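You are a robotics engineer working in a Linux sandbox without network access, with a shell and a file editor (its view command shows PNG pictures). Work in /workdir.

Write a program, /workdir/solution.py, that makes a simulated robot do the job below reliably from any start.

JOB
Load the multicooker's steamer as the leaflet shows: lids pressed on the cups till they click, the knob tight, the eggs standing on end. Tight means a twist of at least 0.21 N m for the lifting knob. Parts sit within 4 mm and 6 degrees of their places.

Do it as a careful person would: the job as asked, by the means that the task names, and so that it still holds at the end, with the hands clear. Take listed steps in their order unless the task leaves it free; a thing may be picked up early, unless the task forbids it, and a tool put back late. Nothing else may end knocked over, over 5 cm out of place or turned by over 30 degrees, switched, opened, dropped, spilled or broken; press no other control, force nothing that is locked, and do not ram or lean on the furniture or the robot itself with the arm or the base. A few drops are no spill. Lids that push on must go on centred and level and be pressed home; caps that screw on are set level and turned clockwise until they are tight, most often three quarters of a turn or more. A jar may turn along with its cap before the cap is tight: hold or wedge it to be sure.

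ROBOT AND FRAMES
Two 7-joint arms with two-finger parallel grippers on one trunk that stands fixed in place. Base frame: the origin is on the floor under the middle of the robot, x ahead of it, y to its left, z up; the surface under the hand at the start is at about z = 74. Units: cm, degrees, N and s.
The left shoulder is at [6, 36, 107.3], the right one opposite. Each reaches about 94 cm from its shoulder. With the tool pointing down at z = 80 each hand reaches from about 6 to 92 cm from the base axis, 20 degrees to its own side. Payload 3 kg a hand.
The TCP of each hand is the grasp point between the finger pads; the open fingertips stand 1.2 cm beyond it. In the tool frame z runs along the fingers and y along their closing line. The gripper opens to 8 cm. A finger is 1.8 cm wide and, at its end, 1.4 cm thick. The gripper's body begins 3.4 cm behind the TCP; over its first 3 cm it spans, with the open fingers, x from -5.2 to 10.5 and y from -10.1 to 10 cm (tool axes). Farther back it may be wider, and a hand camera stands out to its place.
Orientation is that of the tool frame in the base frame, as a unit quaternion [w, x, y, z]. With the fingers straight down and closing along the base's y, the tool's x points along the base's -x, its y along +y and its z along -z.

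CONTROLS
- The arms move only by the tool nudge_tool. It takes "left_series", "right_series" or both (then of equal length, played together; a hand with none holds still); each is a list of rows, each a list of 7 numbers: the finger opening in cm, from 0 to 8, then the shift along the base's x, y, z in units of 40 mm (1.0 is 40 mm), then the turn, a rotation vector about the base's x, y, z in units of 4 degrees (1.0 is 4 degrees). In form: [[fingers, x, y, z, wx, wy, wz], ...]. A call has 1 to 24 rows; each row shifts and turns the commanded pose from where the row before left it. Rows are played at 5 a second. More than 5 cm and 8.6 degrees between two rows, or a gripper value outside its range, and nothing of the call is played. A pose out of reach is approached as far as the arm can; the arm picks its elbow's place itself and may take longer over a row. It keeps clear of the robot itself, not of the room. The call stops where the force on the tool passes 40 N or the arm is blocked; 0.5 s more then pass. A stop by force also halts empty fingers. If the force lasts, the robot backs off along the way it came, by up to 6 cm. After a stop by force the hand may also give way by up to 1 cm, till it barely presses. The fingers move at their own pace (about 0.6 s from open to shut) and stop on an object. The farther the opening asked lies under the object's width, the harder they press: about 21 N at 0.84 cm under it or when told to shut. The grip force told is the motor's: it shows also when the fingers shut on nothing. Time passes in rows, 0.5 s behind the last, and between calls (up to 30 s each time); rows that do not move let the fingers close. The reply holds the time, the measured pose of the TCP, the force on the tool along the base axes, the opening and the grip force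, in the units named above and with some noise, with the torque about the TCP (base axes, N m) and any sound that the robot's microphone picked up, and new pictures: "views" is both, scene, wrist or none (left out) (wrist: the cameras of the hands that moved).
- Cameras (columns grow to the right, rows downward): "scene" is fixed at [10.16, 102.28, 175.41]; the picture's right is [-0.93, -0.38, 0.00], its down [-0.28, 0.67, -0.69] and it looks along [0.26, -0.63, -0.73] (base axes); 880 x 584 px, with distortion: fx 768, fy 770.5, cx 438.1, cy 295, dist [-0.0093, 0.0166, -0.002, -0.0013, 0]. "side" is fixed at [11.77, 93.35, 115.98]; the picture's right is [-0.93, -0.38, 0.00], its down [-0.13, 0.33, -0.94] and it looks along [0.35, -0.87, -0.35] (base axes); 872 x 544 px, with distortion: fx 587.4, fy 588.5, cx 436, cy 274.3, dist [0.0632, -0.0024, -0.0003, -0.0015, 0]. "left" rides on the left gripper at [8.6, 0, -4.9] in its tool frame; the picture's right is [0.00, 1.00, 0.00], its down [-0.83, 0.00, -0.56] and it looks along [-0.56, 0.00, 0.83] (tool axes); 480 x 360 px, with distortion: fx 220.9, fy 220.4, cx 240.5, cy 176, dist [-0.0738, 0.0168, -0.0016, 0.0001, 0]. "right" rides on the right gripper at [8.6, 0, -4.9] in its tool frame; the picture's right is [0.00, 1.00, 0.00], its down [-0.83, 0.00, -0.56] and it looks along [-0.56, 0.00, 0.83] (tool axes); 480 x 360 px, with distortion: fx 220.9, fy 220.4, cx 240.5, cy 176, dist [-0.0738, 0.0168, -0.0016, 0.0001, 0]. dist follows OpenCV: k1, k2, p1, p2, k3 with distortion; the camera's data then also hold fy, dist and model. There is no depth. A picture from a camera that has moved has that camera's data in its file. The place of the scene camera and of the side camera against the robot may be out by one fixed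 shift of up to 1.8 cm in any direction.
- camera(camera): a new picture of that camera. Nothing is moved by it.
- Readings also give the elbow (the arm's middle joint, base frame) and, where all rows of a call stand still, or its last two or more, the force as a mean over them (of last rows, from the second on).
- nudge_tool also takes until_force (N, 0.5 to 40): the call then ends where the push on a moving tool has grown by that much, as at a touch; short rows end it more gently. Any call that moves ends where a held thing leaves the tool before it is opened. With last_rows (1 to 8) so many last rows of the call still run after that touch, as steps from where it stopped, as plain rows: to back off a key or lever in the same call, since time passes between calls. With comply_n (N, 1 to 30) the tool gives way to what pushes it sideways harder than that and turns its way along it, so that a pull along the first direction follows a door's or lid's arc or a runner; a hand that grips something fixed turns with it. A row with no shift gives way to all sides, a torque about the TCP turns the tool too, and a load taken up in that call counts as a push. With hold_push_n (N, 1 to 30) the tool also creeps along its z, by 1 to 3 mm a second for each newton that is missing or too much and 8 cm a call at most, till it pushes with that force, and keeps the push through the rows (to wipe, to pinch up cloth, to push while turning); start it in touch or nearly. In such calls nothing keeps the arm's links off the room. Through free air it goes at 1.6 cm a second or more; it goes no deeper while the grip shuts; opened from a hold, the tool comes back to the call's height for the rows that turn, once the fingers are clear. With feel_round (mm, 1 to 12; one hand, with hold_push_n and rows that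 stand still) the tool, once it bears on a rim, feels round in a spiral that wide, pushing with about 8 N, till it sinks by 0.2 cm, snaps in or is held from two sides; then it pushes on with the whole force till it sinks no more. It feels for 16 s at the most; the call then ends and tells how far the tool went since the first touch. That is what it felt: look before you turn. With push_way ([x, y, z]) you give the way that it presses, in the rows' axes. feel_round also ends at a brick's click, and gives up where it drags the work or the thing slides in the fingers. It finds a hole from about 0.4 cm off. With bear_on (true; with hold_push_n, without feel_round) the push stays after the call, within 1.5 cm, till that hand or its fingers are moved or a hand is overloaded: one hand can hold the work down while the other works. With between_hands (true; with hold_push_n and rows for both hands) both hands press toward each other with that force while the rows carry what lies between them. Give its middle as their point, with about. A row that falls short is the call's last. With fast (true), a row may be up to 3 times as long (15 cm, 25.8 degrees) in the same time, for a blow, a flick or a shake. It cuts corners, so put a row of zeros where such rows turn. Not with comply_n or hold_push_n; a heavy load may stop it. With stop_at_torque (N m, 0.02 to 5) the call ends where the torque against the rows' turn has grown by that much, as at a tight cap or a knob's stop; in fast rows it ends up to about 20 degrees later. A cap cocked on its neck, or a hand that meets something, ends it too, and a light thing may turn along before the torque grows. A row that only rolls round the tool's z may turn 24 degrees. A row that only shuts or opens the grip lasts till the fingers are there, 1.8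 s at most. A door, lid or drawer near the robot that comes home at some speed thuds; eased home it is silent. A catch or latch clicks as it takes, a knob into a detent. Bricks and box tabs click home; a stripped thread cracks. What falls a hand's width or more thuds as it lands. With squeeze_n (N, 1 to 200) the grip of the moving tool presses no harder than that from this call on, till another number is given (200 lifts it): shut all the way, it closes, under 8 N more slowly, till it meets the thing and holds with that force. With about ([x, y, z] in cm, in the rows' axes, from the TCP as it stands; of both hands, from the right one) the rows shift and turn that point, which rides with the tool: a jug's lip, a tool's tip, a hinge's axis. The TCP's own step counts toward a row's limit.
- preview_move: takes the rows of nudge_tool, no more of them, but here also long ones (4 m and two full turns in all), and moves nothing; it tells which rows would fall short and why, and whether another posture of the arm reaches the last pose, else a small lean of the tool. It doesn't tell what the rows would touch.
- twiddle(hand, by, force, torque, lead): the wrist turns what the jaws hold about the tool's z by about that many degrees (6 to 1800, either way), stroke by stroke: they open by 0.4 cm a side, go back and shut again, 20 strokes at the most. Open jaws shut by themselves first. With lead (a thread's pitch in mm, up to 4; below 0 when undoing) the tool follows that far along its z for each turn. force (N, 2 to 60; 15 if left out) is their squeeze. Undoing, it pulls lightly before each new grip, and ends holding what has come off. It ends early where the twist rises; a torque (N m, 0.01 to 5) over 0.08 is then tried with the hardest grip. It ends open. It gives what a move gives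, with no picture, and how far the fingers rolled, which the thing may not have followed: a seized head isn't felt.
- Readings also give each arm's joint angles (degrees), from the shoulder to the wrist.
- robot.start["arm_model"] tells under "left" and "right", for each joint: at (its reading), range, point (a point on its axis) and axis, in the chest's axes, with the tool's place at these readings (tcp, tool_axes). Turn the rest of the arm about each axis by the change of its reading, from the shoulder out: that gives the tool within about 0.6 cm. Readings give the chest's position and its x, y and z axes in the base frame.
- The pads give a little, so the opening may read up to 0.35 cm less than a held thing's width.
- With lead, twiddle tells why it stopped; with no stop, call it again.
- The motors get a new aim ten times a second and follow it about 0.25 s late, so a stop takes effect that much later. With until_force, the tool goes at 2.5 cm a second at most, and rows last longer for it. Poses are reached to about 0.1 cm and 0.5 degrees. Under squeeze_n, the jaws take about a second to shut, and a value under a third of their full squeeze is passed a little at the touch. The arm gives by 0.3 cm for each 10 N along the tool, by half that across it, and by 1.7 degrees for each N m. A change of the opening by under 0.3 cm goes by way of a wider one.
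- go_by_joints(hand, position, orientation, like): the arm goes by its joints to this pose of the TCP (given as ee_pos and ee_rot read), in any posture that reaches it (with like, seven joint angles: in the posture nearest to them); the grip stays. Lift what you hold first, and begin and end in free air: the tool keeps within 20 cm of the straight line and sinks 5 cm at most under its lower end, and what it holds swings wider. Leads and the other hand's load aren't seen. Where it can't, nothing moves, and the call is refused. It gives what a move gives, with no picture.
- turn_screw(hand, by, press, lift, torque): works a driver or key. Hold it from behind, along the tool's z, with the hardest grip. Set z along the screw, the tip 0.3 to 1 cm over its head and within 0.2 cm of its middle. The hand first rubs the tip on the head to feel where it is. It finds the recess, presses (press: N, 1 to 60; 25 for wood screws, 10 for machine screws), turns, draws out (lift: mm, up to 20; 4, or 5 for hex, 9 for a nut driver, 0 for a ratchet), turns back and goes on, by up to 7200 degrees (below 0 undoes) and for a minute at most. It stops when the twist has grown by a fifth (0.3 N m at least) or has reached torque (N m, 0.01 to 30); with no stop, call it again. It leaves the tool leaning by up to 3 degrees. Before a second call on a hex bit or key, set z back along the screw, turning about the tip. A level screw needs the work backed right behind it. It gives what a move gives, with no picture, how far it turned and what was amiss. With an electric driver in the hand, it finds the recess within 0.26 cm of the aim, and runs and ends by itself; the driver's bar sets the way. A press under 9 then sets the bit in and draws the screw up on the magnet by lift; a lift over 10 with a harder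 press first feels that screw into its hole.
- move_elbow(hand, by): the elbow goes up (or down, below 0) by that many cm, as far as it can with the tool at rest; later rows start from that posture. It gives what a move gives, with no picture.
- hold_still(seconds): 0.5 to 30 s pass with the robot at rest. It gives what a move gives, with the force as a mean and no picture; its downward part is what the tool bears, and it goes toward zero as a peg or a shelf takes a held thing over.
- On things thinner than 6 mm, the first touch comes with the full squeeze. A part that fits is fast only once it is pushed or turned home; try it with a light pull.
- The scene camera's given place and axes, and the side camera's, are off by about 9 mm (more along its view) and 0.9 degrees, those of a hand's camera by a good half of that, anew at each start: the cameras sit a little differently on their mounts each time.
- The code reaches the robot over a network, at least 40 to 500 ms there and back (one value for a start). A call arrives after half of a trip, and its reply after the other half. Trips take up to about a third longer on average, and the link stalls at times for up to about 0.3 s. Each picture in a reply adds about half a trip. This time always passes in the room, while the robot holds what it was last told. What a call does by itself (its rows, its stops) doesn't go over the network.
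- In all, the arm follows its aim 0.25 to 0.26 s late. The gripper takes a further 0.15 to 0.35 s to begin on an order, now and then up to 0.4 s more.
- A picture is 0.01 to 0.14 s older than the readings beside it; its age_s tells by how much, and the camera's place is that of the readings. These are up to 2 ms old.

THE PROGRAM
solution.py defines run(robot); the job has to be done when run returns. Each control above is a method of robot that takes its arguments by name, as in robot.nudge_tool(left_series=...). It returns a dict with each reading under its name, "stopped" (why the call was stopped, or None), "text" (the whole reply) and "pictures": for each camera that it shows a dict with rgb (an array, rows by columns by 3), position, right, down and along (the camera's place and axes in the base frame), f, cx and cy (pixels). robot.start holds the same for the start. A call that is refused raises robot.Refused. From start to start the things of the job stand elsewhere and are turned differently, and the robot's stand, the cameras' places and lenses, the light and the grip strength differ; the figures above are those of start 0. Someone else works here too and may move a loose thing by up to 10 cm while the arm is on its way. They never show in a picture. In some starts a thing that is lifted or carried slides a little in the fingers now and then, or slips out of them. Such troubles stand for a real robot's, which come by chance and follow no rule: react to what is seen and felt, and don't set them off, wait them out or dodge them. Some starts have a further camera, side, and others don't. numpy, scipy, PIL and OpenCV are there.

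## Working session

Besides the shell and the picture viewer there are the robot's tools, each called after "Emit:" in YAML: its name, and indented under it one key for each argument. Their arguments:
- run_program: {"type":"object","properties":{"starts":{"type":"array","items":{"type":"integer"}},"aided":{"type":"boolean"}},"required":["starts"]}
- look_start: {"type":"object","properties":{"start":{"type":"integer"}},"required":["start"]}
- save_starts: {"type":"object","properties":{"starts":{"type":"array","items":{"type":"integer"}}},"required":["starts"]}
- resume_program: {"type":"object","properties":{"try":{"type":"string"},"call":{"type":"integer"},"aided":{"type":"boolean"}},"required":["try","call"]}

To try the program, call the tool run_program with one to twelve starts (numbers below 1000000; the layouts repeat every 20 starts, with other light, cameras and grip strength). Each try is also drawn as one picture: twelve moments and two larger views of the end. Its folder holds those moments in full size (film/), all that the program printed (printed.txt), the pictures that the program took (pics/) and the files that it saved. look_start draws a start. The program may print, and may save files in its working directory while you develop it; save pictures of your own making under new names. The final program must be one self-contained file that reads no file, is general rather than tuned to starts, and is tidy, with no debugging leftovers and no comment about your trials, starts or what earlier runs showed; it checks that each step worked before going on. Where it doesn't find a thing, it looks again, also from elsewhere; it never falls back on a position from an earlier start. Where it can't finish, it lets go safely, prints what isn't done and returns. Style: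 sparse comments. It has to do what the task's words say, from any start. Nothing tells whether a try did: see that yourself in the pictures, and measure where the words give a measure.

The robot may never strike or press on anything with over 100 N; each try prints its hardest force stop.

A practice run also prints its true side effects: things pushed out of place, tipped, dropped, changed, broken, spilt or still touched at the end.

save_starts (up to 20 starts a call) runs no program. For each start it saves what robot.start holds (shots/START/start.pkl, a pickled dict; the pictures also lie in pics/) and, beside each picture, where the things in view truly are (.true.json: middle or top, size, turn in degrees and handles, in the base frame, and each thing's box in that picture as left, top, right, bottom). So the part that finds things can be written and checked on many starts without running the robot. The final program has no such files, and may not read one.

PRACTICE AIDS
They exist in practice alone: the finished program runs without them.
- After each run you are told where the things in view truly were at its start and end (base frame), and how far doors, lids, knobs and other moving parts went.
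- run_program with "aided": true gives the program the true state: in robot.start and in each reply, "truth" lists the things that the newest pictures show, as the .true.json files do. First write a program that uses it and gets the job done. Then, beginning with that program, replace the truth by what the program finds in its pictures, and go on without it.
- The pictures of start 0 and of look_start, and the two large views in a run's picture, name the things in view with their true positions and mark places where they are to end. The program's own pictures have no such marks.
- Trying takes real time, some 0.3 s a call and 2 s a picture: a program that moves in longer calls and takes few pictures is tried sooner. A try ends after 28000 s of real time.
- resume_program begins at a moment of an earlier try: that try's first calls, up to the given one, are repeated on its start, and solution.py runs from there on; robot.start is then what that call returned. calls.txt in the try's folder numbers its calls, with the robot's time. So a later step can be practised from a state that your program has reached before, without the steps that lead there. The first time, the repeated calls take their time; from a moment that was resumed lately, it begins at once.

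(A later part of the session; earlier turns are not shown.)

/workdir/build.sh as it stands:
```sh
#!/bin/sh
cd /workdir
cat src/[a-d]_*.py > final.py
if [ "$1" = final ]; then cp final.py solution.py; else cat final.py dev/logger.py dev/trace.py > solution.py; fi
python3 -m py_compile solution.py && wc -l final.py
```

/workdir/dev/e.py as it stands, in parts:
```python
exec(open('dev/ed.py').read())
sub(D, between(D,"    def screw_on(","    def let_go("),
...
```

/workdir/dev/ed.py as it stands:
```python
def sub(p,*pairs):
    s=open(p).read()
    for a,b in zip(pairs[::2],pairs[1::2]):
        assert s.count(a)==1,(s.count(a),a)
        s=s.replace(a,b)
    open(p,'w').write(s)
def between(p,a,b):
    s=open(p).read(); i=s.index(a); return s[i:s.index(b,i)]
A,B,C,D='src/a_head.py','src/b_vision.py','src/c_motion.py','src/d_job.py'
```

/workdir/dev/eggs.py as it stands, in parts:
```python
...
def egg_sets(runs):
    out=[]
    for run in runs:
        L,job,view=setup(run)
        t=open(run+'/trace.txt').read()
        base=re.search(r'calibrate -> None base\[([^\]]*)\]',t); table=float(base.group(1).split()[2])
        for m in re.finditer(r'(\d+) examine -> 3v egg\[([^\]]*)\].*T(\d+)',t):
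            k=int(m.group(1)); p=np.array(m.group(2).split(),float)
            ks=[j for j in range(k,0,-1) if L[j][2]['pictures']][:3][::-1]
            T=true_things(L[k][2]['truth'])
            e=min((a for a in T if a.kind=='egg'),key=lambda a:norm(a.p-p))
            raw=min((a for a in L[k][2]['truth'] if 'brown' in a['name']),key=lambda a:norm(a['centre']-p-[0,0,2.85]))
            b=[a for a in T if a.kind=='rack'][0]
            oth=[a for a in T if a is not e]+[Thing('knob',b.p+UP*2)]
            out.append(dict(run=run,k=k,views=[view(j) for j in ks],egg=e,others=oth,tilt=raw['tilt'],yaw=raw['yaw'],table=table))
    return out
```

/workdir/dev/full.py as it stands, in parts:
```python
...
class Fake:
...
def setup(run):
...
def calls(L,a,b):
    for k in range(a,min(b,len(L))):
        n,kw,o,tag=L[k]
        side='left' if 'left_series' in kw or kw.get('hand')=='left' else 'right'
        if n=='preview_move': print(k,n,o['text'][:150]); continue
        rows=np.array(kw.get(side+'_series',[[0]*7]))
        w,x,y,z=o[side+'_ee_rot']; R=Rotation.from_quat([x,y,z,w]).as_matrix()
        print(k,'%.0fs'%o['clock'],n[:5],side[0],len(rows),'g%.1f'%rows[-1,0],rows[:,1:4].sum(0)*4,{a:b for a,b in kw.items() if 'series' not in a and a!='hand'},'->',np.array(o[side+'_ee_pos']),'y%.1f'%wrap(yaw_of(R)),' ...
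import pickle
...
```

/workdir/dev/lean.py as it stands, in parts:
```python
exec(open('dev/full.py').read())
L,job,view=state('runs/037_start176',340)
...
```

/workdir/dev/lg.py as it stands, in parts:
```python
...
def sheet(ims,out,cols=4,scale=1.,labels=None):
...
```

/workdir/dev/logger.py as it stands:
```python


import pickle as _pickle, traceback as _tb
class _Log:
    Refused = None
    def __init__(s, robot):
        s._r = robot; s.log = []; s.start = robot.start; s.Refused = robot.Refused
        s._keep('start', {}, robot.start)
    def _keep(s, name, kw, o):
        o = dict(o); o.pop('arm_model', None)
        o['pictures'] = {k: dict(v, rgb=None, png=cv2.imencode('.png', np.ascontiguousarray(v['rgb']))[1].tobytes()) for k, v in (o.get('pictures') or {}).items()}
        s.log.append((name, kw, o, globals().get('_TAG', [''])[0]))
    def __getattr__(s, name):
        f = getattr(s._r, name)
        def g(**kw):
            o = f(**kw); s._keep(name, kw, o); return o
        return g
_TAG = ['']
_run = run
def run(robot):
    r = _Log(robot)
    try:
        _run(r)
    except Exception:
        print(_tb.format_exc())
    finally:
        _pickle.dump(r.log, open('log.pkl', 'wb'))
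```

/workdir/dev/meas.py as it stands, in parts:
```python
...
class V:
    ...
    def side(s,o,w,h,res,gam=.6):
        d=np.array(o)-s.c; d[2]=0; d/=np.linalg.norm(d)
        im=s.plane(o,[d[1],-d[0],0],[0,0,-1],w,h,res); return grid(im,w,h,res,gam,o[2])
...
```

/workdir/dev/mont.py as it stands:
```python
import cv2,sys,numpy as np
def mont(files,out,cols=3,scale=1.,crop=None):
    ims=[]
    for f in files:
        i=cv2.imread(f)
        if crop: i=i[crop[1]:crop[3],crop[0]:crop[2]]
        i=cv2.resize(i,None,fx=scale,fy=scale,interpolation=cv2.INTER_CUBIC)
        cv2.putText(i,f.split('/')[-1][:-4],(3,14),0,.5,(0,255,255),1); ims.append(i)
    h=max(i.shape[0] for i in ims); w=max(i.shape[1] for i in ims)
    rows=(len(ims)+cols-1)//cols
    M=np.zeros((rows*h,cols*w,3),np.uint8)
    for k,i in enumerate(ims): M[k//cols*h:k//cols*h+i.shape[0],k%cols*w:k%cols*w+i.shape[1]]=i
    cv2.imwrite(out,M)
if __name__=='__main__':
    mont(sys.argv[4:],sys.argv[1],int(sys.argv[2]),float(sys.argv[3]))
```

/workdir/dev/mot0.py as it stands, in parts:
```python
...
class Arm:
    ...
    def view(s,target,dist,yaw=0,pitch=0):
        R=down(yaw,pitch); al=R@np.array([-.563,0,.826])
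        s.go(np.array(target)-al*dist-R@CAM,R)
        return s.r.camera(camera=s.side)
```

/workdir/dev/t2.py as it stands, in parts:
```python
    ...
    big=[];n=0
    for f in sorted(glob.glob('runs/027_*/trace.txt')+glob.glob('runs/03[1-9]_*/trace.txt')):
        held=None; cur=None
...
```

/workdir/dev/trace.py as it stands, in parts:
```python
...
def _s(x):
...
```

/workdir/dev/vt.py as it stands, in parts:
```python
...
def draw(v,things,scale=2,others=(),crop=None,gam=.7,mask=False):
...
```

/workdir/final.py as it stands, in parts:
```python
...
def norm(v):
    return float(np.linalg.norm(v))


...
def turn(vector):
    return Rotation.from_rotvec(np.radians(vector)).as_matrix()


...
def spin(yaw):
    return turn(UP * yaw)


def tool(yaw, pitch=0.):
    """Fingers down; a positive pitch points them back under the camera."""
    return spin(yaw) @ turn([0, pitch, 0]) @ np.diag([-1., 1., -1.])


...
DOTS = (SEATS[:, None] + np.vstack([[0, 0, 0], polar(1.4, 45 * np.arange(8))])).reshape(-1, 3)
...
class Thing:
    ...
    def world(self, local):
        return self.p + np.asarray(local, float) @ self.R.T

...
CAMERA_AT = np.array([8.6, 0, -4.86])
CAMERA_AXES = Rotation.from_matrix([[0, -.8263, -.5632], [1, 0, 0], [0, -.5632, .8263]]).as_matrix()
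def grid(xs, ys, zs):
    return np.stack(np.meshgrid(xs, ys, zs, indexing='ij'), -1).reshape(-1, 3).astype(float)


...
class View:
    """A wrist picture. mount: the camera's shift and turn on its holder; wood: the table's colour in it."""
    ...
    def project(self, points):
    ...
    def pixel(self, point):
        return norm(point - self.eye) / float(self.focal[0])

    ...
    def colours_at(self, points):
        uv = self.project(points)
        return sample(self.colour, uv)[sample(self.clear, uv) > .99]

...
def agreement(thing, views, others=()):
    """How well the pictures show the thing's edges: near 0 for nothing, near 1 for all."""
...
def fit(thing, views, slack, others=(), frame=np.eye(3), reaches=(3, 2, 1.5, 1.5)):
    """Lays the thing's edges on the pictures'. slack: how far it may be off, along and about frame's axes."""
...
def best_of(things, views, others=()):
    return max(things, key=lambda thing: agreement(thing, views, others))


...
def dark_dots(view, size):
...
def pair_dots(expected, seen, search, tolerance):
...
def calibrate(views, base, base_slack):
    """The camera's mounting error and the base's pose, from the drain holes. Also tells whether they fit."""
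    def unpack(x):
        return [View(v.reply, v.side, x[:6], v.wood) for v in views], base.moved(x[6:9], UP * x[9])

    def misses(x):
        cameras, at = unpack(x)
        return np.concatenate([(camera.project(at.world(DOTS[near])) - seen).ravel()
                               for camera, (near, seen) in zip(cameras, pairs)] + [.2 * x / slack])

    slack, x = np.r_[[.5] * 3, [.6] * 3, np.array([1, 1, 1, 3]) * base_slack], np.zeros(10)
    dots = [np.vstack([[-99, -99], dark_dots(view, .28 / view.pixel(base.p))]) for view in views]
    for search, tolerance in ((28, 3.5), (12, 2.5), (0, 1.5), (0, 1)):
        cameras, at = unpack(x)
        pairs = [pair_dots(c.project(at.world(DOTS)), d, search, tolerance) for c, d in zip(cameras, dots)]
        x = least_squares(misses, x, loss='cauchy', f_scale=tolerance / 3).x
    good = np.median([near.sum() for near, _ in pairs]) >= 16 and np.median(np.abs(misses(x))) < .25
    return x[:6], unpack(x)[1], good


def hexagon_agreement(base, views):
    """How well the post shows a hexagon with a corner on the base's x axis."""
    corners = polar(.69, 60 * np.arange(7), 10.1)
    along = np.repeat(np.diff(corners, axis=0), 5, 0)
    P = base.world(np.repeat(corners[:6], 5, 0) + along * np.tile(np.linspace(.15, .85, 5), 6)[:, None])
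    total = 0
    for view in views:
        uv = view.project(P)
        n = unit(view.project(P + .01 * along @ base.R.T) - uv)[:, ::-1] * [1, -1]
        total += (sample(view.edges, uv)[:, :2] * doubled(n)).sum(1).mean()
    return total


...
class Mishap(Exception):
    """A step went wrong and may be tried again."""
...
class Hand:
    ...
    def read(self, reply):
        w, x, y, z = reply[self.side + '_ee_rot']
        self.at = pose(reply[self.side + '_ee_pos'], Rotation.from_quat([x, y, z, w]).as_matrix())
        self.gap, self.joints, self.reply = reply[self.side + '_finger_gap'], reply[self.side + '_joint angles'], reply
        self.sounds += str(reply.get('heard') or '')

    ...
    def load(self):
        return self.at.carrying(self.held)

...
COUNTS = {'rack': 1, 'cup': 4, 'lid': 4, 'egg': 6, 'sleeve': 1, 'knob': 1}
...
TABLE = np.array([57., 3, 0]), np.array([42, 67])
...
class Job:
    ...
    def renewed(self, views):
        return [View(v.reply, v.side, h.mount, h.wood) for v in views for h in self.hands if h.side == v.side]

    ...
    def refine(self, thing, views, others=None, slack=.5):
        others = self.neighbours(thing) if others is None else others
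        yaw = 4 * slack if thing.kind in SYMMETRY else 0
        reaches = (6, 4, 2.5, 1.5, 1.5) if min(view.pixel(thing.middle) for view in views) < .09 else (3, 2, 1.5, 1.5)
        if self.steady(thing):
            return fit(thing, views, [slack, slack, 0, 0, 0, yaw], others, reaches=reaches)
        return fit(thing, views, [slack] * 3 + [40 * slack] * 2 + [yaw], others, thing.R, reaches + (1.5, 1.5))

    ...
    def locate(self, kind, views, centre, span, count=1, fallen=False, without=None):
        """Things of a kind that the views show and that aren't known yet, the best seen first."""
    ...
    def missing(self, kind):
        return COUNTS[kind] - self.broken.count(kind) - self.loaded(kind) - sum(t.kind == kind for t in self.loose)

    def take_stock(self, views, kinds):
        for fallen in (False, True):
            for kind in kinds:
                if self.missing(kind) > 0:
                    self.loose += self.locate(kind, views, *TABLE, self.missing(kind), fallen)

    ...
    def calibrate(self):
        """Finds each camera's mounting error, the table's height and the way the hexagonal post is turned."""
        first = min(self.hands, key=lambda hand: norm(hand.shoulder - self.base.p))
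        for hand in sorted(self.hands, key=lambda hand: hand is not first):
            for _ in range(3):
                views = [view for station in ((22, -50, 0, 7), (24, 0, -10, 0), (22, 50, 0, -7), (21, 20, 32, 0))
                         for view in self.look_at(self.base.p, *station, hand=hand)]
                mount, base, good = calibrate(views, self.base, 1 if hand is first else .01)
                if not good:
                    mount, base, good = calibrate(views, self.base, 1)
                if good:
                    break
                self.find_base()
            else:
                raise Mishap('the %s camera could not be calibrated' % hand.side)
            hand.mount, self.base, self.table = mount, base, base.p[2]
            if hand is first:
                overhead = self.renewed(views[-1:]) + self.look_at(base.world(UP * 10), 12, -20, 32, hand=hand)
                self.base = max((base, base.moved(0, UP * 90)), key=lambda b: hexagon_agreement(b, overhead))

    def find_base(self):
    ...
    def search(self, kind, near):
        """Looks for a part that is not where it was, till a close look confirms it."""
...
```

View /workdir/view/m039a.png

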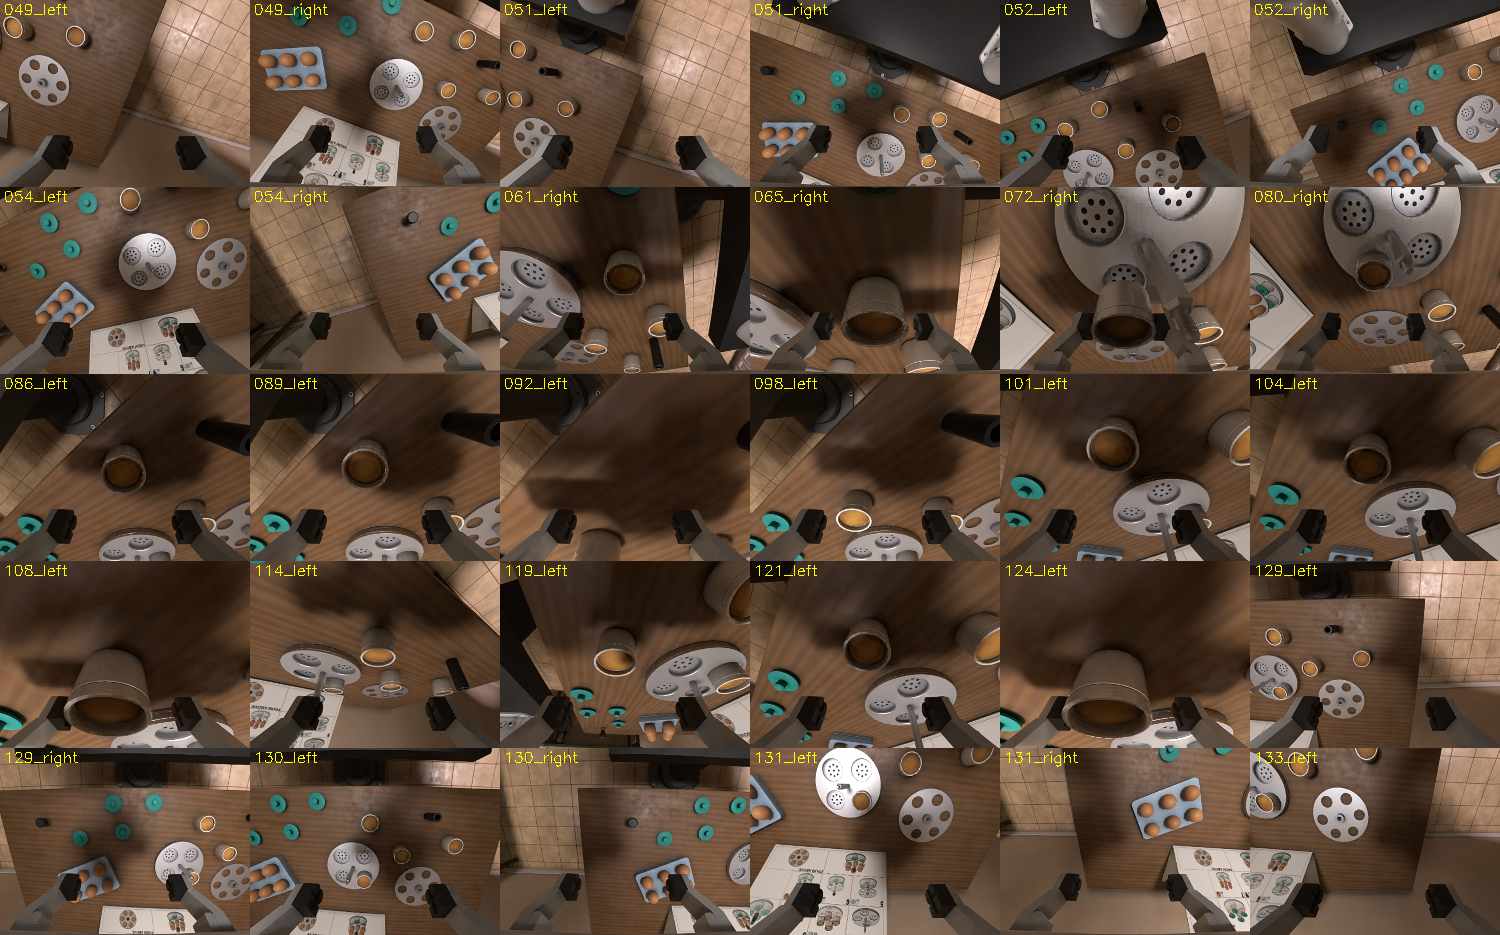

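```bash
cd /workdir; ls runs/039_start214/pics/*.png | sed -n 1,24p | xargs -n1 basename | tr '\n' ' '; python3 dev/mont.py view/m039b.png 5 0.62 $(ls runs/039_start214/pics/*.png | sed -n 12,21p); cat runs/039_start214/pics/108_left.json; cat dev/lg.py; sed -n '/KIND=/,$p' dev/vt.py
```

```text
000_left.png 000_right.png 000_scene.png 000_side.png 001_left.png 001_right.png 002_left.png 002_right.png 004_left.png 004_right.png 005_left.png 005_right.png 011_left.png 015_left.png 019_left.png 022_left.png 026_left.png 034_right.png 038_right.png 041_right.png 045_right.png 048_left.png 048_right.png 049_left.png {"position": [33.28, 19.35, 82.68], "right": [0.7642, 0.6449, -0.0035], "down": [0.5376, -0.634, 0.556], "along": [0.3563, -0.4267, -0.8312], "f": 220.9, "cx": 240.5, "cy": 176.0, "fy": 220.4, "dist": [-0.0738, 0.0168, -0.0016, 0.0001, 0], "model": "radial", "age_s": 0.04}import pickle,cv2,numpy as np,glob
def load(run):
    L=pickle.load(open(f'{run}/log.pkl','rb'))
    for n,kw,o,tag in L:
        for k,v in o['pictures'].items():
            v['rgb']=cv2.imdecode(np.frombuffer(v.pop('png'),np.uint8),1)
    return L
def sheet(ims,out,cols=4,scale=1.,labels=None):
    ims=[cv2.resize(np.ascontiguousarray(i if i.ndim==3 else np.dstack([i]*3)),None,fx=scale,fy=scale,interpolation=cv2.INTER_AREA if scale<1 else cv2.INTER_CUBIC) for i in ims]
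    h=max(i.shape[0] for i in ims); w=max(i.shape[1] for i in ims)
    M=np.zeros(((len(ims)+cols-1)//cols*h,cols*w,3),np.uint8)
    for k,i in enumerate(ims):
        if labels: cv2.putText(i,str(labels[k]),(3,13),0,.45,(255,255,0),1)
        M[k//cols*h:k//cols*h+i.shape[0],k%cols*w:k%cols*w+i.shape[1]]=i
    cv2.imwrite(out,M[...,::-1])
KIND={'steamer base':'base','pudding cup':'cup','spacer sleeve':'sleeve','egg rack':'rack','brown egg':'egg','cup lid':'lid'}
def true_things(T):
    out=[]
    for t in T:
        k=KIND.get(t['name'])
        if k:
            a=Thing(k,[0,0,0],spin(t['yaw'])@turn([0,t['tilt'],0])); out.append(a.moved(np.array(t['centre'])-a.middle))
    return out
def draw(v,things,scale=2,others=(),crop=None,gam=.7,mask=False):
    im=(255*(v.rgb/255)**gam)
    if mask: im=im*(.6+.4*v.clear[...,None])+(1-v.clear[...,None])*[60,0,0]
    im=cv2.resize(im.clip(0,255).astype(np.uint8),None,fx=scale,fy=scale,interpolation=cv2.INTER_CUBIC)
    for t in things:
        P,uv,n=v.contour(t,[o for o in others if o is not t])
        for u in uv:
            if abs(u).max()<2000: cv2.circle(im,tuple(int(round(a*16)) for a in (u+.5)*scale-.5),8,(0,255,0),-1,cv2.LINE_8,4)
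    if crop is not None:
        c=(v.project(np.array(crop[0],float))*scale).astype(int); w=crop[1]
        im=np.pad(im,((w,w),(w,w),(0,0))); c=np.clip(c,0,[480*scale,360*scale]).astype(int); im=im[c[1]:c[1]+2*w,c[0]:c[0]+2*w]
    return im
RUNS=sorted(glob.glob('runs/01[34]_*'))
```

View /workdir/view/m039b.png

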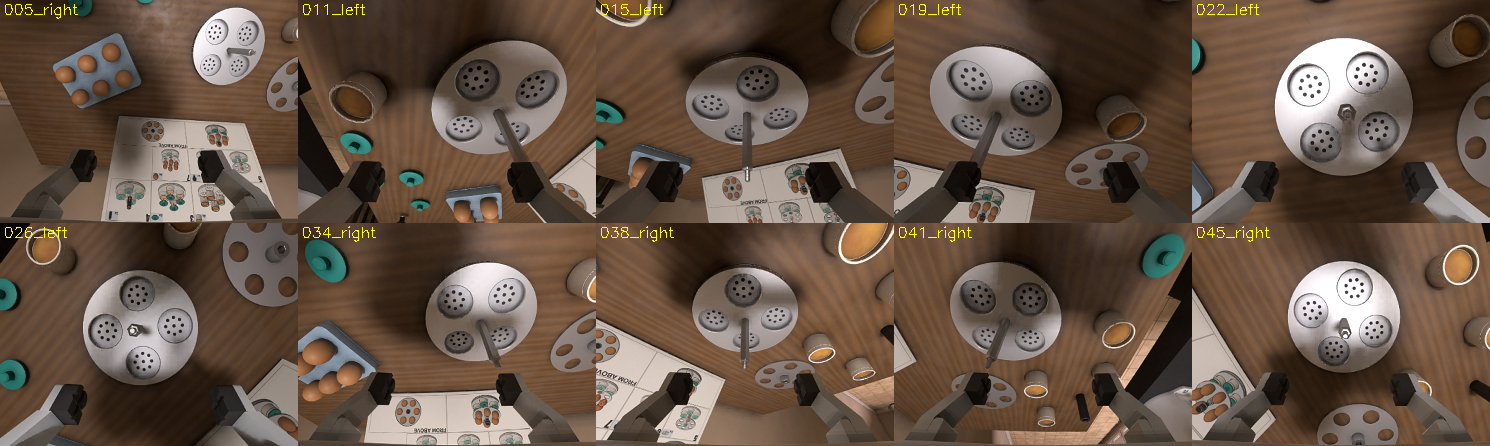

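```bash
cd /workdir; cat > dev/fp.py <<'E'
# views from the pics/ folder of a clean-build run
exec(open('dev/full.py').read())
import json,os
def reply_of(f,gap=8.):
    J=json.load(open(f[:-4]+'.json')); J['rgb']=cv2.imread(f)[...,::-1].copy(); side=f[:-4].split('_')[-1]
    axes=Rotation.from_matrix(np.array([J[k] for k in ('right','down','along')]).T).as_matrix()
    return {'pictures':{side:J},side+'_ee_pos':np.array(J['position'])-axes@CAMERA_AXES.T@CAMERA_AT,side+'_finger_gap':gap},side
def pview(f,mount=np.zeros(6),wood=np.zeros(3,np.float32),gap=8.):
    r,s=reply_of(f,gap); v=View(r,s,mount,wood); v.name=os.path.basename(f); return v
def wrist_files(run): return [f for f in sorted(glob.glob(run+'/pics/*.png')) if re.search('(left|right).png',f) and not os.path.basename(f).startswith('000')]
def fresh():
    return Job(Fake(pickle.load(open(sorted(glob.glob('shots/*/start.pkl'))[0],'rb'))))
def first_base(job,F):
    views=[pview(f) for f in F[:8]]
    area = grid(np.arange(30, 70), np.arange(-35, 45), [74.])
    for hand in job.hands: hand.wood = np.median(np.vstack([v.colours_at(area) for v in views if v.side == hand.side]), 0)
    views=job.renewed(views)
    bases=[b for h in job.hands for b in job.locate('base',[v for v in views if v.side==h.side],*TABLE)]
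    return views,bases
E
cat > /tmp/c.py <<'E'
exec(open('dev/fp.py').read())
F=wrist_files('runs/039_start214'); job=fresh(); views,bases=first_base(job,F); print(_s(bases))
base=max(bases,key=lambda b:b.score)
V=[pview(f) for f in F[8:12]]; m,b,g=calibrate(V,base,1); print(m,_s(b),g)
W=[pview(f) for f in F[13:17]]
for sl in (.01,1):
    m2,b2,g=calibrate(W,b,sl); print(m2,_s(b2),g)
T=Thing('base',[53.5,6.4,74],base.R); print(calibrate(V,b2,.01)[::2])
for v in V:
    c=View(v.reply,v.side,m,v.wood); d=dark_dots(v,.28/v.pixel(b.p)); e=c.project(b.world(DOTS)); near,seen=pair_dots(e,d,0,1); print(v.name,near.sum(),np.median(np.abs(e[near]-seen)) if near.any() else 0)
E
python3 /tmp/c.py
```

```text
[base[62.13 30.65 74.00] y7.3 s0.43, base[53.33 5.84 74.00] y-0.9 s0.59]
[ 0.05 -0.01  1.48 -0.29  0.13 -0.19] base[53.45 6.42 74.00] y-0.6 True
[ 0.16  0.16 -0.51 -0.24  0.05 -0.36] base[53.38 6.36 74.01] y-0.5 True
[ 0.14  0.17 -0.55 -0.27  0.18 -0.6 ] base[53.35 6.38 74.05] y-0.3 True
(array([ 0.05, -0.  ,  1.48, -0.29,  0.13, -0.21]), np.True_)
011_left.png 32 0.06539478914262986
015_left.png 32 0.22119500602521214
019_left.png 36 0.046627358089764925
022_left.png 36 0.06431251761962642
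```

```bash
cd /workdir; cat > /tmp/c2.py <<'E'
exec(open('dev/fp.py').read())
run='runs/039_start214'
F=wrist_files(run); job=fresh(); views,bases=first_base(job,F)
m=np.array([.05,-.01,1.48,-.29,.13,-.19]); job.hands[0].mount=m; job.hands[1].mount=np.array([.16,.16,-.51,-.24,.05,-.36]); w=job.hands[0].wood
job.base=Thing('base',[53.45,6.42,74],spin(-.6))
cup=Thing('cup',[37.7,12.6,74]); ims=[]
for n in (101,104,108,121,124):
    v=pview(run+'/pics/%03d_left.png'%n,m,w,7.4)
    s=job.refine(cup,[v],slack=.2); print(n,_v(v.tool.p),'true pos score %.2f'%agreement(cup,[v]),_s(s), _s(fit(cup,[v],[.5,.5,.5,0,0,0],reaches=(8,6,4,2,1.5))))
    ims.append(draw(v,[cup],1,mask=True))
sheet(ims,'view/m039c.png',3)
views=job.renewed(views); job.take_stock(views,COUNTS); print(_s(job.loose)); print({k:job.missing(k) for k in COUNTS})
E
python3 /tmp/c2.py
```

```text
101 [40.08 11.55 84.71] true pos score 0.68 cup[37.65 12.64 74.00] s0.71 cup[37.66 12.63 73.97] s0.71
104 [38.56 12.85 84.74] true pos score 0.70 cup[37.67 12.65 74.00] s0.70 cup[37.67 12.64 73.99] s0.70
108 [38.79 12.80 77.74] true pos score 0.57 cup[37.66 12.66 74.00] s0.64 cup[37.68 12.63 73.97] s0.66
121 [38.71 12.73 84.72] true pos score 0.68 cup[37.65 12.65 74.00] s0.68 cup[37.65 12.65 74.00] s0.68
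124 [38.83 12.78 77.59] true pos score 0.56 cup[37.64 12.67 74.00] s0.64 cup[37.68 12.63 73.95] s0.67
[rack[62.79 30.89 74.00] y37.1 s0.91, cup[44.84 39.91 74.00] s0.82, cup[32.38 19.69 74.00] s0.78, cup[48.21 22.82 74.00] s0.78, cup[35.20 6.69 74.00] s0.78, lid[40.92 -14.87 74.00] s0.84, lid[31.52 -17.91 74.00] s0.83, lid[43.21 -29.97 74.00] s0.82, lid[31.06 -4.54 74.00] s0.82, egg[56.72 -29.30 74.67] s0.90, egg[54.16 -23.00 74.67] s0.88, egg[59.27 -35.62 74.67] s0.87, egg[63.00 -26.74 74.67] s0.84, egg[60.46 -20.43 74.67] s0.83, egg[65.57 -33.05 74.67] s0.79, sleeve[35.59 31.20 74.00] s0.85, knob[37.31 -41.71 74.00] s0.68]
{'rack': 0, 'cup': 0, 'lid': 0, 'egg': 0, 'sleeve': 0, 'knob': 0}
```

View /workdir/view/m039c.png

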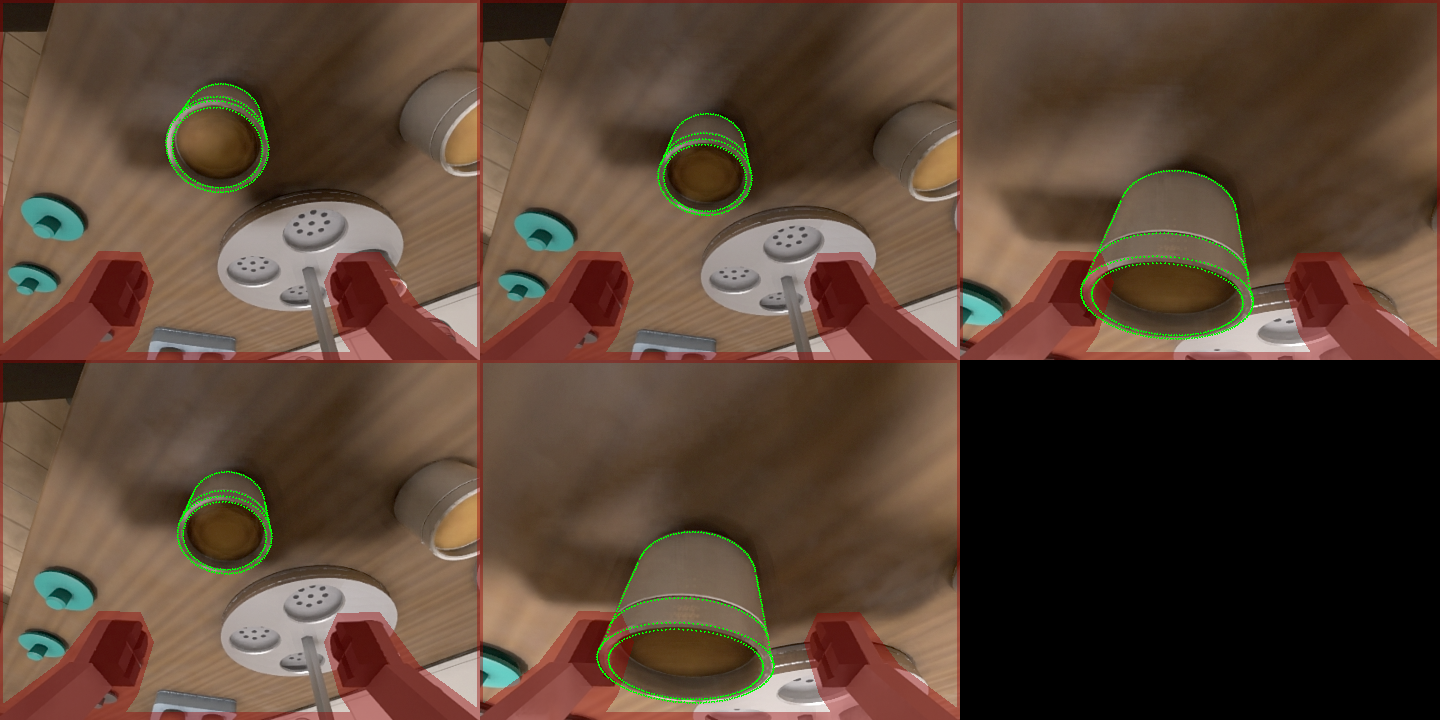

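```bash
cd /workdir; cat > /tmp/c3.py <<'E'
exec(open('dev/fp.py').read())
F=wrist_files('runs/039_start214'); rng=np.random.default_rng(0)
v=pview(F[12]); print('aim',v.tool.world(CAMERA_AT+CAMERA_AXES@[0,0,12]),v.tool.world(CAMERA_AT+CAMERA_AXES@[0,0,15]))
for f,(d,a) in zip(F[8:12]+F[13:17],[(22,7),(24,0),(22,-7),(21,0)]*2):
    v=pview(f); print(v.name,v.tool.world(CAMERA_AT+CAMERA_AXES@[a,0,d]))
for k in range(12):
    V=[]
    for f in F[8:12]:
        r,s=reply_of(f); r[s+'_ee_pos']=r[s+'_ee_pos']+rng.normal(0,.03,3); V.append(View(r,s,np.zeros(6),np.zeros(3,np.float32)))
    base=Thing('base',[53.33,5.84,74]+rng.normal(0,.3,3)*[1,1,0],spin(-.9+rng.normal(0,1)))
    m,b,g=calibrate(V,base,1); N=[]
    for v in V:
        c=View(v.reply,v.side,m,v.wood); d=dark_dots(v,.28/v.pixel(b.p)); e=c.project(b.world(DOTS)); N.append(int(pair_dots(e,d,0,1)[0].sum()))
    print(m,_s(b),g,N)
E
python3 /tmp/c3.py
```

```text
aim [54.57  7.29 86.7 ] [54.64  7.19 83.7 ]
011_left.png [53.4   5.94 73.98]
015_left.png [53.48  5.96 74.02]
019_left.png [53.46  5.88 74.03]
022_left.png [53.46  5.98 74.  ]
034_right.png [54.53  7.44 76.65]
038_right.png [54.46  7.21 76.78]
041_right.png [54.28  7.37 76.71]
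045_right.png [54.51  7.25 76.69]
[ 0.14 -0.04  1.46 -0.34 -0.36  0.44] base[53.39 6.33 74.02] y-1.3 True [32, 32, 36, 36]
[-2.11  0.16 -0.95 -0.22  4.36 -6.27] base[53.14 5.72 76.08] y6.8 False [0, 5, 36, 9]
[ 0.06 -0.03  1.5  -0.26  0.19 -0.51] base[53.47 6.50 73.96] y-0.2 True [31, 15, 36, 36]
[ 0.1   0.    1.61 -0.14 -0.38  0.55] base[53.42 6.27 73.85] y-1.4 True [31, 32, 36, 36]
[-0.03 -0.06  1.43 -0.49  0.34 -0.36] base[53.46 6.45 74.07] y-0.3 True [32, 32, 36, 36]
[ 0.09 -0.09  1.57 -0.28 -0.1   0.01] base[53.42 6.40 73.89] y-0.8 True [31, 16, 36, 36]
[ 0.04  0.01  1.47 -0.33  0.16 -0.03] base[53.45 6.39 74.03] y-0.7 True [32, 32, 36, 36]
[ 0.08 -0.09  1.54 -0.33 -0.09  0.21] base[53.41 6.39 73.92] y-1.0 True [32, 32, 36, 36]
[ 0.15 -0.03  1.55 -0.1  -0.29  0.37] base[53.40 6.35 73.89] y-1.2 True [31, 32, 36, 36]
[ 1.03  0.63 -1.29 -1.88 -2.58  1.19] base[54.21 6.32 75.43] y-3.9 False [6, 4, 3, 6]
[ 1.02  1.05 -1.25 -0.13  1.02 -1.81] base[54.61 7.51 76.80] y1.2 True [31, 0, 8, 36]
[ 0.11 -0.02  1.51 -0.28  0.16 -0.2 ] base[53.46 6.47 73.94] y-0.5 True [31, 32, 36, 36]
```

```bash
cd /workdir; cat > dev/calset.py <<'E'
exec(open('dev/fp.py').read())
S=[]
for run in sorted(glob.glob('runs/03[6-9]_*')):
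    F=wrist_files(run)
    for fs in (F[8:12],F[13:17]):
        V=[pview(f) for f in fs]
        if len({v.side for v in V})>1: print(run,'mixed'); continue
        aim=np.mean([v.tool.world(CAMERA_AT+CAMERA_AXES@[a,0,d]) for v,(d,a) in zip(V,[(22,7),(24,0),(22,-7),(21,0)])],0)
        b=best_of([Thing('base',[*aim[:2],74]+o,spin(y)) for y in range(0,90,5) for o in grid([-.5,0,.5],[-.5,0,.5],[0])],V[3:])
        b=fit(b,V,[.5,.5,0,0,0,3],reaches=(8,6,4,2))
        m,b,g=calibrate(V,b,1); N=[]
        for v in V:
            c=View(v.reply,v.side,m,v.wood); d=np.vstack([[-99,-99],dark_dots(v,.28/v.pixel(b.p))]); e=c.project(b.world(DOTS)); N.append(int(pair_dots(e,d,0,1.5)[0].sum()))
        print(run[-3:],V[0].side[0],m,'%.2f'%b.p[2],g,N,flush=True)
        if g and min(N)>10: S.append((fs,m,b.p,b.R))
pickle.dump(S,open('data/calsets.pkl','wb'))
E
time python3 dev/calset.py > /tmp/cs.txt; awk '{print}' /tmp/cs.txt | sed -E 's/ +/ /g' | grep -vE "\[(2[89]|3[0-9]), (2[89]|3[0-9]), (2[89]|3[0-9]), (2[89]|3[0-9])\]"; wc -l /tmp/cs.txt; python3 -c "
import pickle,numpy as np
M=np.array([s[1] for s in pickle.load(open('/workdir/data/calsets.pkl','rb'))]); print(len(M),M.mean(0).round(2),M.std(0).round(2),abs(M).max(0).round(2))"
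```

```text
161 l [ 1.41 6.14 -4.34 2.59 -3.24 1.97] 83.15 False [1, 3, 2, 2]
165 l [-1.02 0.82 -2.84 -0.53 -0.96 8.47] 75.85 False [3, 0, 6, 2]
179 l [-0.94 0. -0.53 -0.52 2.33 -3.17] 75.96 True [11, 0, 36, 36]
217 l [-0.78 0.45 0.13 -0.28 0.43 -0.17] 75.24 True [9, 0, 36, 36]
72 /tmp/cs.txt
68 [ 0.05  0.06 -0.03 -0.07  0.06 -0.03] [0.3  0.29 0.55 0.39 0.32 0.39] [0.77 1.07 1.47 1.26 1.17 1.04]
real	1m11.764s
user	1m9.662s
sys	0m0.629s
```

```bash
cd /workdir; python3 - <<'E'
exec(open('dev/ed.py').read())
old=between(B,"    slack, x = np.r_[[.5] * 3","def hexagon_agreement")
new='''    def paired(x, search, tolerance):
        cameras, at = unpack(x)
        return [pair_dots(c.project(at.world(DOTS)), d, search, tolerance) for c, d in zip(cameras, dots)]

    slack = np.r_[[.5] * 3, [.6] * 3, np.array([1, 1, 1, 3]) * base_slack]
    dots = [np.vstack([[-99, -99], dark_dots(view, .28 / view.pixel(base.p))]) for view in views]
    for ahead, yaw in product((0, 1, -1, 2, -2), (0, 3, -3)) if len(views) > 2 else []:
        x = np.r_[0, 0, ahead, 0, 0, yaw, np.zeros(4)]
        for search, tolerance in ((28, 3.5), (12, 2.5), (0, 1.5), (0, 1)):
            pairs = paired(x, search, tolerance)
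            x = least_squares(misses, x, loss='cauchy', f_scale=tolerance / 3).x
        if min(near.sum() for near, _ in paired(x, 0, 2)) >= 18 and np.median(np.abs(misses(x))) < .25:
            return x[:6], unpack(x)[1]


'''
sub(B,old,new,'''from the drain holes. Also tells whether they fit."""''','''from the drain holes, if any fit all the views."""''')
old=between(D,"                mount, base, good = calibrate(views, self.base, 1 if hand","            if hand is first:\n                overhead")
new='''                found = hand is not first and calibrate(views, self.base, .01) or calibrate(views, self.base, 1)
                if found:
                    break
                self.find_base()
            else:
                raise Mishap('the %s camera could not be calibrated' % hand.side)
            hand.mount, base = found
            self.base, self.table = base, base.p[2]
'''
sub(D,old,new)
E
./build.sh; cat > dev/calstress.py <<'E'
exec(open('dev/fp.py').read())
import importlib.util
G={}; exec(''.join(open(f).read() for f in sorted(glob.glob('src_039/[a-d]_*.py'))),G)
S=pickle.load(open('data/calsets.pkl','rb')); rng=np.random.default_rng(int(sys.argv[1])); gain=float(sys.argv[2])
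res={'old':[],'new':[]}; T=[]
for fs,m,p,R in S:
    want=rng.normal(0,1,6)*[.3,.3,.55,.38,.38,.38]*gain; V=[]
    for f in fs:
        r,s=reply_of(f); v=View(r,s,m,np.zeros(3,np.float32)); J=r['pictures'][s]
        axes=v.R@turn(want[3:]).T; J['right'],J['down'],J['along']=axes.T
        r[s+'_ee_pos']=v.eye-axes@want[:3]-axes@CAMERA_AXES.T@CAMERA_AT+rng.normal(0,.02,3)
        V.append(View(r,s,np.zeros(6),v.wood))
    b=Thing('base',p+rng.normal(0,.35*gain,3)*[1,1,0],spin(rng.normal(0,gain))@R); b.p[2]=74
    a=G['calibrate'](V,b,1); t=time.process_time(); n=calibrate(V,b,1); T.append(time.process_time()-t)
    for name,f in (('old',a[:2] if a[2] else None),('new',n)):
        res[name].append('none' if not f else 'ok' if norm(f[0][:3]-want[:3])<.35 else 'WRONG')
    if res['new'][-1]!='ok': print(fs[0][5:17],want,b.p-p,res['new'][-1],n and n[0])
for k,v in res.items(): print(k,{a:v.count(a) for a in set(v)})
print('cpu median %.1f max %.1f'%(np.median(T),max(T)))
E
python3 dev/calstress.py 1 1.3 > /tmp/a.txt & python3 dev/calstress.py 2 2 > /tmp/b.txt; wait; cat /tmp/a.txt /tmp/b.txt
```

```text
1706 final.py
037_start172 [-0.35  0.26  0.42  0.13 -0.65 -0.3 ] [ 1.04 -0.35  0.04] WRONG [-0.46  0.55  0.12  0.13 -0.08 -0.94]
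old {'none': 4, 'WRONG': 2, 'ok': 62}
new {'WRONG': 1, 'ok': 67}
cpu median 0.6 max 2.2
036_start170 [ 0.81 -0.87  0.26  0.14 -0.54 -0.33] [0.93 0.8  0.15] WRONG [ 0.8  -0.66 -0.04  0.16 -0.43 -0.43]
039_start212 [-0.08  0.05 -0.12 -0.53 -1.22 -0.43] [0.63 0.18 0.14] WRONG [-0.06  0.47 -0.54 -0.5  -1.09 -0.58]
old {'ok': 60, 'WRONG': 3, 'none': 5}
new {'ok': 66, 'WRONG': 2}
cpu median 0.6 max 5.2
```

```bash
cd /workdir; grep -h "calibrate ->" runs/0{23,27,31,35,37,38}_*/trace.txt | sed -E 's/.*ERR\[([^]]*)\].*/\1/' | python3 -c "
import sys,numpy as np
A=np.array([l.split() for l in sys.stdin if len(l.split())==3],float); print(len(A),A.std(0).round(3),abs(A).max(0))"; cat > /tmp/c4.py <<'E'
exec(open('dev/fp.py').read())
F=wrist_files('runs/039_start214'); rng=np.random.default_rng(0); bad=0; Z=[]
for k in range(40):
    V=[]
    for f in F[8:12]:
        r,s=reply_of(f); r[s+'_ee_pos']=r[s+'_ee_pos']+rng.normal(0,.03,3); V.append(View(r,s,np.zeros(6),np.zeros(3,np.float32)))
    base=Thing('base',[53.4,5.9,74]+rng.normal(0,.3,3)*[1,1,0],spin(-.9+rng.normal(0,1)))
    f=calibrate(V,base,1); Z.append(norm(f[1].p-[53.45,6.4,74]) if f else 9)
print('214: worst',max(Z))
for s in (161,165):
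    F=wrist_files('runs/036_start%d'%s); job=fresh(); views,bases=first_base(job,F); b=max(bases,key=lambda b:b.score)
    t=time.time(); f=calibrate([pview(f) for f in F[8:12]],b,1); print(s,_s(b),f and (f[0],_s(f[1])),'%.0fs'%(time.time()-t))
# logged runs, exact readings, both hands in the program's order
n=0
for run in sorted(glob.glob('runs/0[23][3578]_*')):
    if not os.path.exists(run+'/log.pkl') or not os.path.exists(run+'/trace.txt'): continue
    L,job,view=setup(run); M={h.side:h.mount for h in job.hands}
    for h in job.hands: h.mount=np.zeros(6)
    K=[k for k in range(1,min(70,len(L))) if len(L[k][2]['pictures'])==1]
    V=[View(o,h.side,h.mount,h.wood) for _,kw,o,tg in L[1:8] if len(o['pictures'])==2 for h in job.hands]
    b=max([b for h in job.hands for b in job.locate('base',[v for v in V if v.side==h.side],*TABLE)],key=lambda b:b.score)
    A,Bv=[view(k) for k in K[:4]],[view(k) for k in K[5:9]]
    f=calibrate(A,b,1); g=f and (calibrate(Bv,f[1],.01)); n+=1
    if not g or norm(f[0][:3]-M[A[0].side][:3])>.1 or norm(g[0][:3]-M[Bv[0].side][:3])>.1: print(run,bool(f),bool(g),'find_base' in open(run+'/trace.txt').read().split('calibrate ->')[0])
print(n,'logged runs')
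E
time python3 /tmp/c4.py
```

```text
39 [0.036 0.032 0.035] [0.09 0.08 0.11]
214: worst 0.1969371181106425
161 base[51.70 8.20 74.00] y4.8 s0.68 None 10s
165 base[47.41 5.27 74.00] y-0.5 s0.61 None 8s
runs/023_start36 False False True
runs/027_start85 False False True
runs/035_start142 True True True
52 logged runs
real	8m7.119s
user	7m54.640s
sys	0m2.076s
```

```bash
cd /workdir && ./build.sh final && cp -r src src_040 && wc -l solution.py && awk 'length>120' solution.py | head && python -c "import ast;ast.parse(open('solution.py').read())" && cat build.sh && grep -n "open(\|pickle\|imwrite\|trace\|LOG" solution.py | head
```

```text
1706 final.py
1706 solution.py
#!/bin/sh
cd /workdir
cat src/[a-d]_*.py > final.py
if [ "$1" = final ]; then cp final.py solution.py; else cat final.py dev/logger.py dev/trace.py > solution.py; fi
python3 -m py_compile solution.py && wc -l final.py
```

```bash
cd /workdir && diff -u src_039/b_vision.py src/b_vision.py; diff -u src_039/d_job.py src/d_job.py; diff -u src_039/a_head.py src/a_head.py; diff -u src_039/c_motion.py src/c_motion.py
```

```text
--- src_039/b_vision.py	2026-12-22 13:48:30.151696632 +0000
+++ src/b_vision.py	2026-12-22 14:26:19.214928805 +0000
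@@ -418,7 +418,7 @@
 
 
 def calibrate(views, base, base_slack):
-    """The camera's mounting error and the base's pose, from the drain holes. Also tells whether they fit."""
+    """The camera's mounting error and the base's pose, from the drain holes, if any fit all the views."""
     def unpack(x):
         return [View(v.reply, v.side, x[:6], v.wood) for v in views], base.moved(x[6:9], UP * x[9])
 
@@ -427,14 +427,19 @@
         return np.concatenate([(camera.project(at.world(DOTS[near])) - seen).ravel()
                                for camera, (near, seen) in zip(cameras, pairs)] + [.2 * x / slack])
 
-    slack, x = np.r_[[.5] * 3, [.6] * 3, np.array([1, 1, 1, 3]) * base_slack], np.zeros(10)
-    dots = [np.vstack([[-99, -99], dark_dots(view, .28 / view.pixel(base.p))]) for view in views]
-    for search, tolerance in ((28, 3.5), (12, 2.5), (0, 1.5), (0, 1)):
+    def paired(x, search, tolerance):
         cameras, at = unpack(x)
-        pairs = [pair_dots(c.project(at.world(DOTS)), d, search, tolerance) for c, d in zip(cameras, dots)]
-        x = least_squares(misses, x, loss='cauchy', f_scale=tolerance / 3).x
-    good = np.median([near.sum() for near, _ in pairs]) >= 16 and np.median(np.abs(misses(x))) < .25
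-    return x[:6], unpack(x)[1], good
+        return [pair_dots(c.project(at.world(DOTS)), d, search, tolerance) for c, d in zip(cameras, dots)]
+
+    slack = np.r_[[.5] * 3, [.6] * 3, np.array([1, 1, 1, 3]) * base_slack]
+    dots = [np.vstack([[-99, -99], dark_dots(view, .28 / view.pixel(base.p))]) for view in views]
+    for ahead, yaw in product((0, 1, -1, 2, -2), (0, 3, -3)) if len(views) > 2 else []:
+        x = np.r_[0, 0, ahead, 0, 0, yaw, np.zeros(4)]
+        for search, tolerance in ((28, 3.5), (12, 2.5), (0, 1.5), (0, 1)):
+            pairs = paired(x, search, tolerance)
+            x = least_squares(misses, x, loss='cauchy', f_scale=tolerance / 3).x
+        if min(near.sum() for near, _ in paired(x, 0, 2)) >= 18 and np.median(np.abs(misses(x))) < .25:
+            return x[:6], unpack(x)[1]
 
 
 def hexagon_agreement(base, views):
--- src_039/d_job.py	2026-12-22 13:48:30.151756732 +0000
+++ src/d_job.py	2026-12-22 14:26:19.216646035 +0000
@@ -386,15 +386,14 @@
             for _ in range(3):
                 views = [view for station in ((22, -50, 0, 7), (24, 0, -10, 0), (22, 50, 0, -7), (21, 20, 32, 0))
                          for view in self.look_at(self.base.p, *station, hand=hand)]
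-                mount, base, good = calibrate(views, self.base, 1 if hand is first else .01)
-                if not good:
-                    mount, base, good = calibrate(views, self.base, 1)
-                if good:
+                found = hand is not first and calibrate(views, self.base, .01) or calibrate(views, self.base, 1)
+                if found:
                     break
                 self.find_base()
             else:
                 raise Mishap('the %s camera could not be calibrated' % hand.side)
-            hand.mount, self.base, self.table = mount, base, base.p[2]
+            hand.mount, base = found
+            self.base, self.table = base, base.p[2]
             if hand is first:
                 overhead = self.renewed(views[-1:]) + self.look_at(base.world(UP * 10), 12, -20, 32, hand=hand)
                 self.base = max((base, base.moved(0, UP * 90)), key=lambda b: hexagon_agreement(b, overhead))
```

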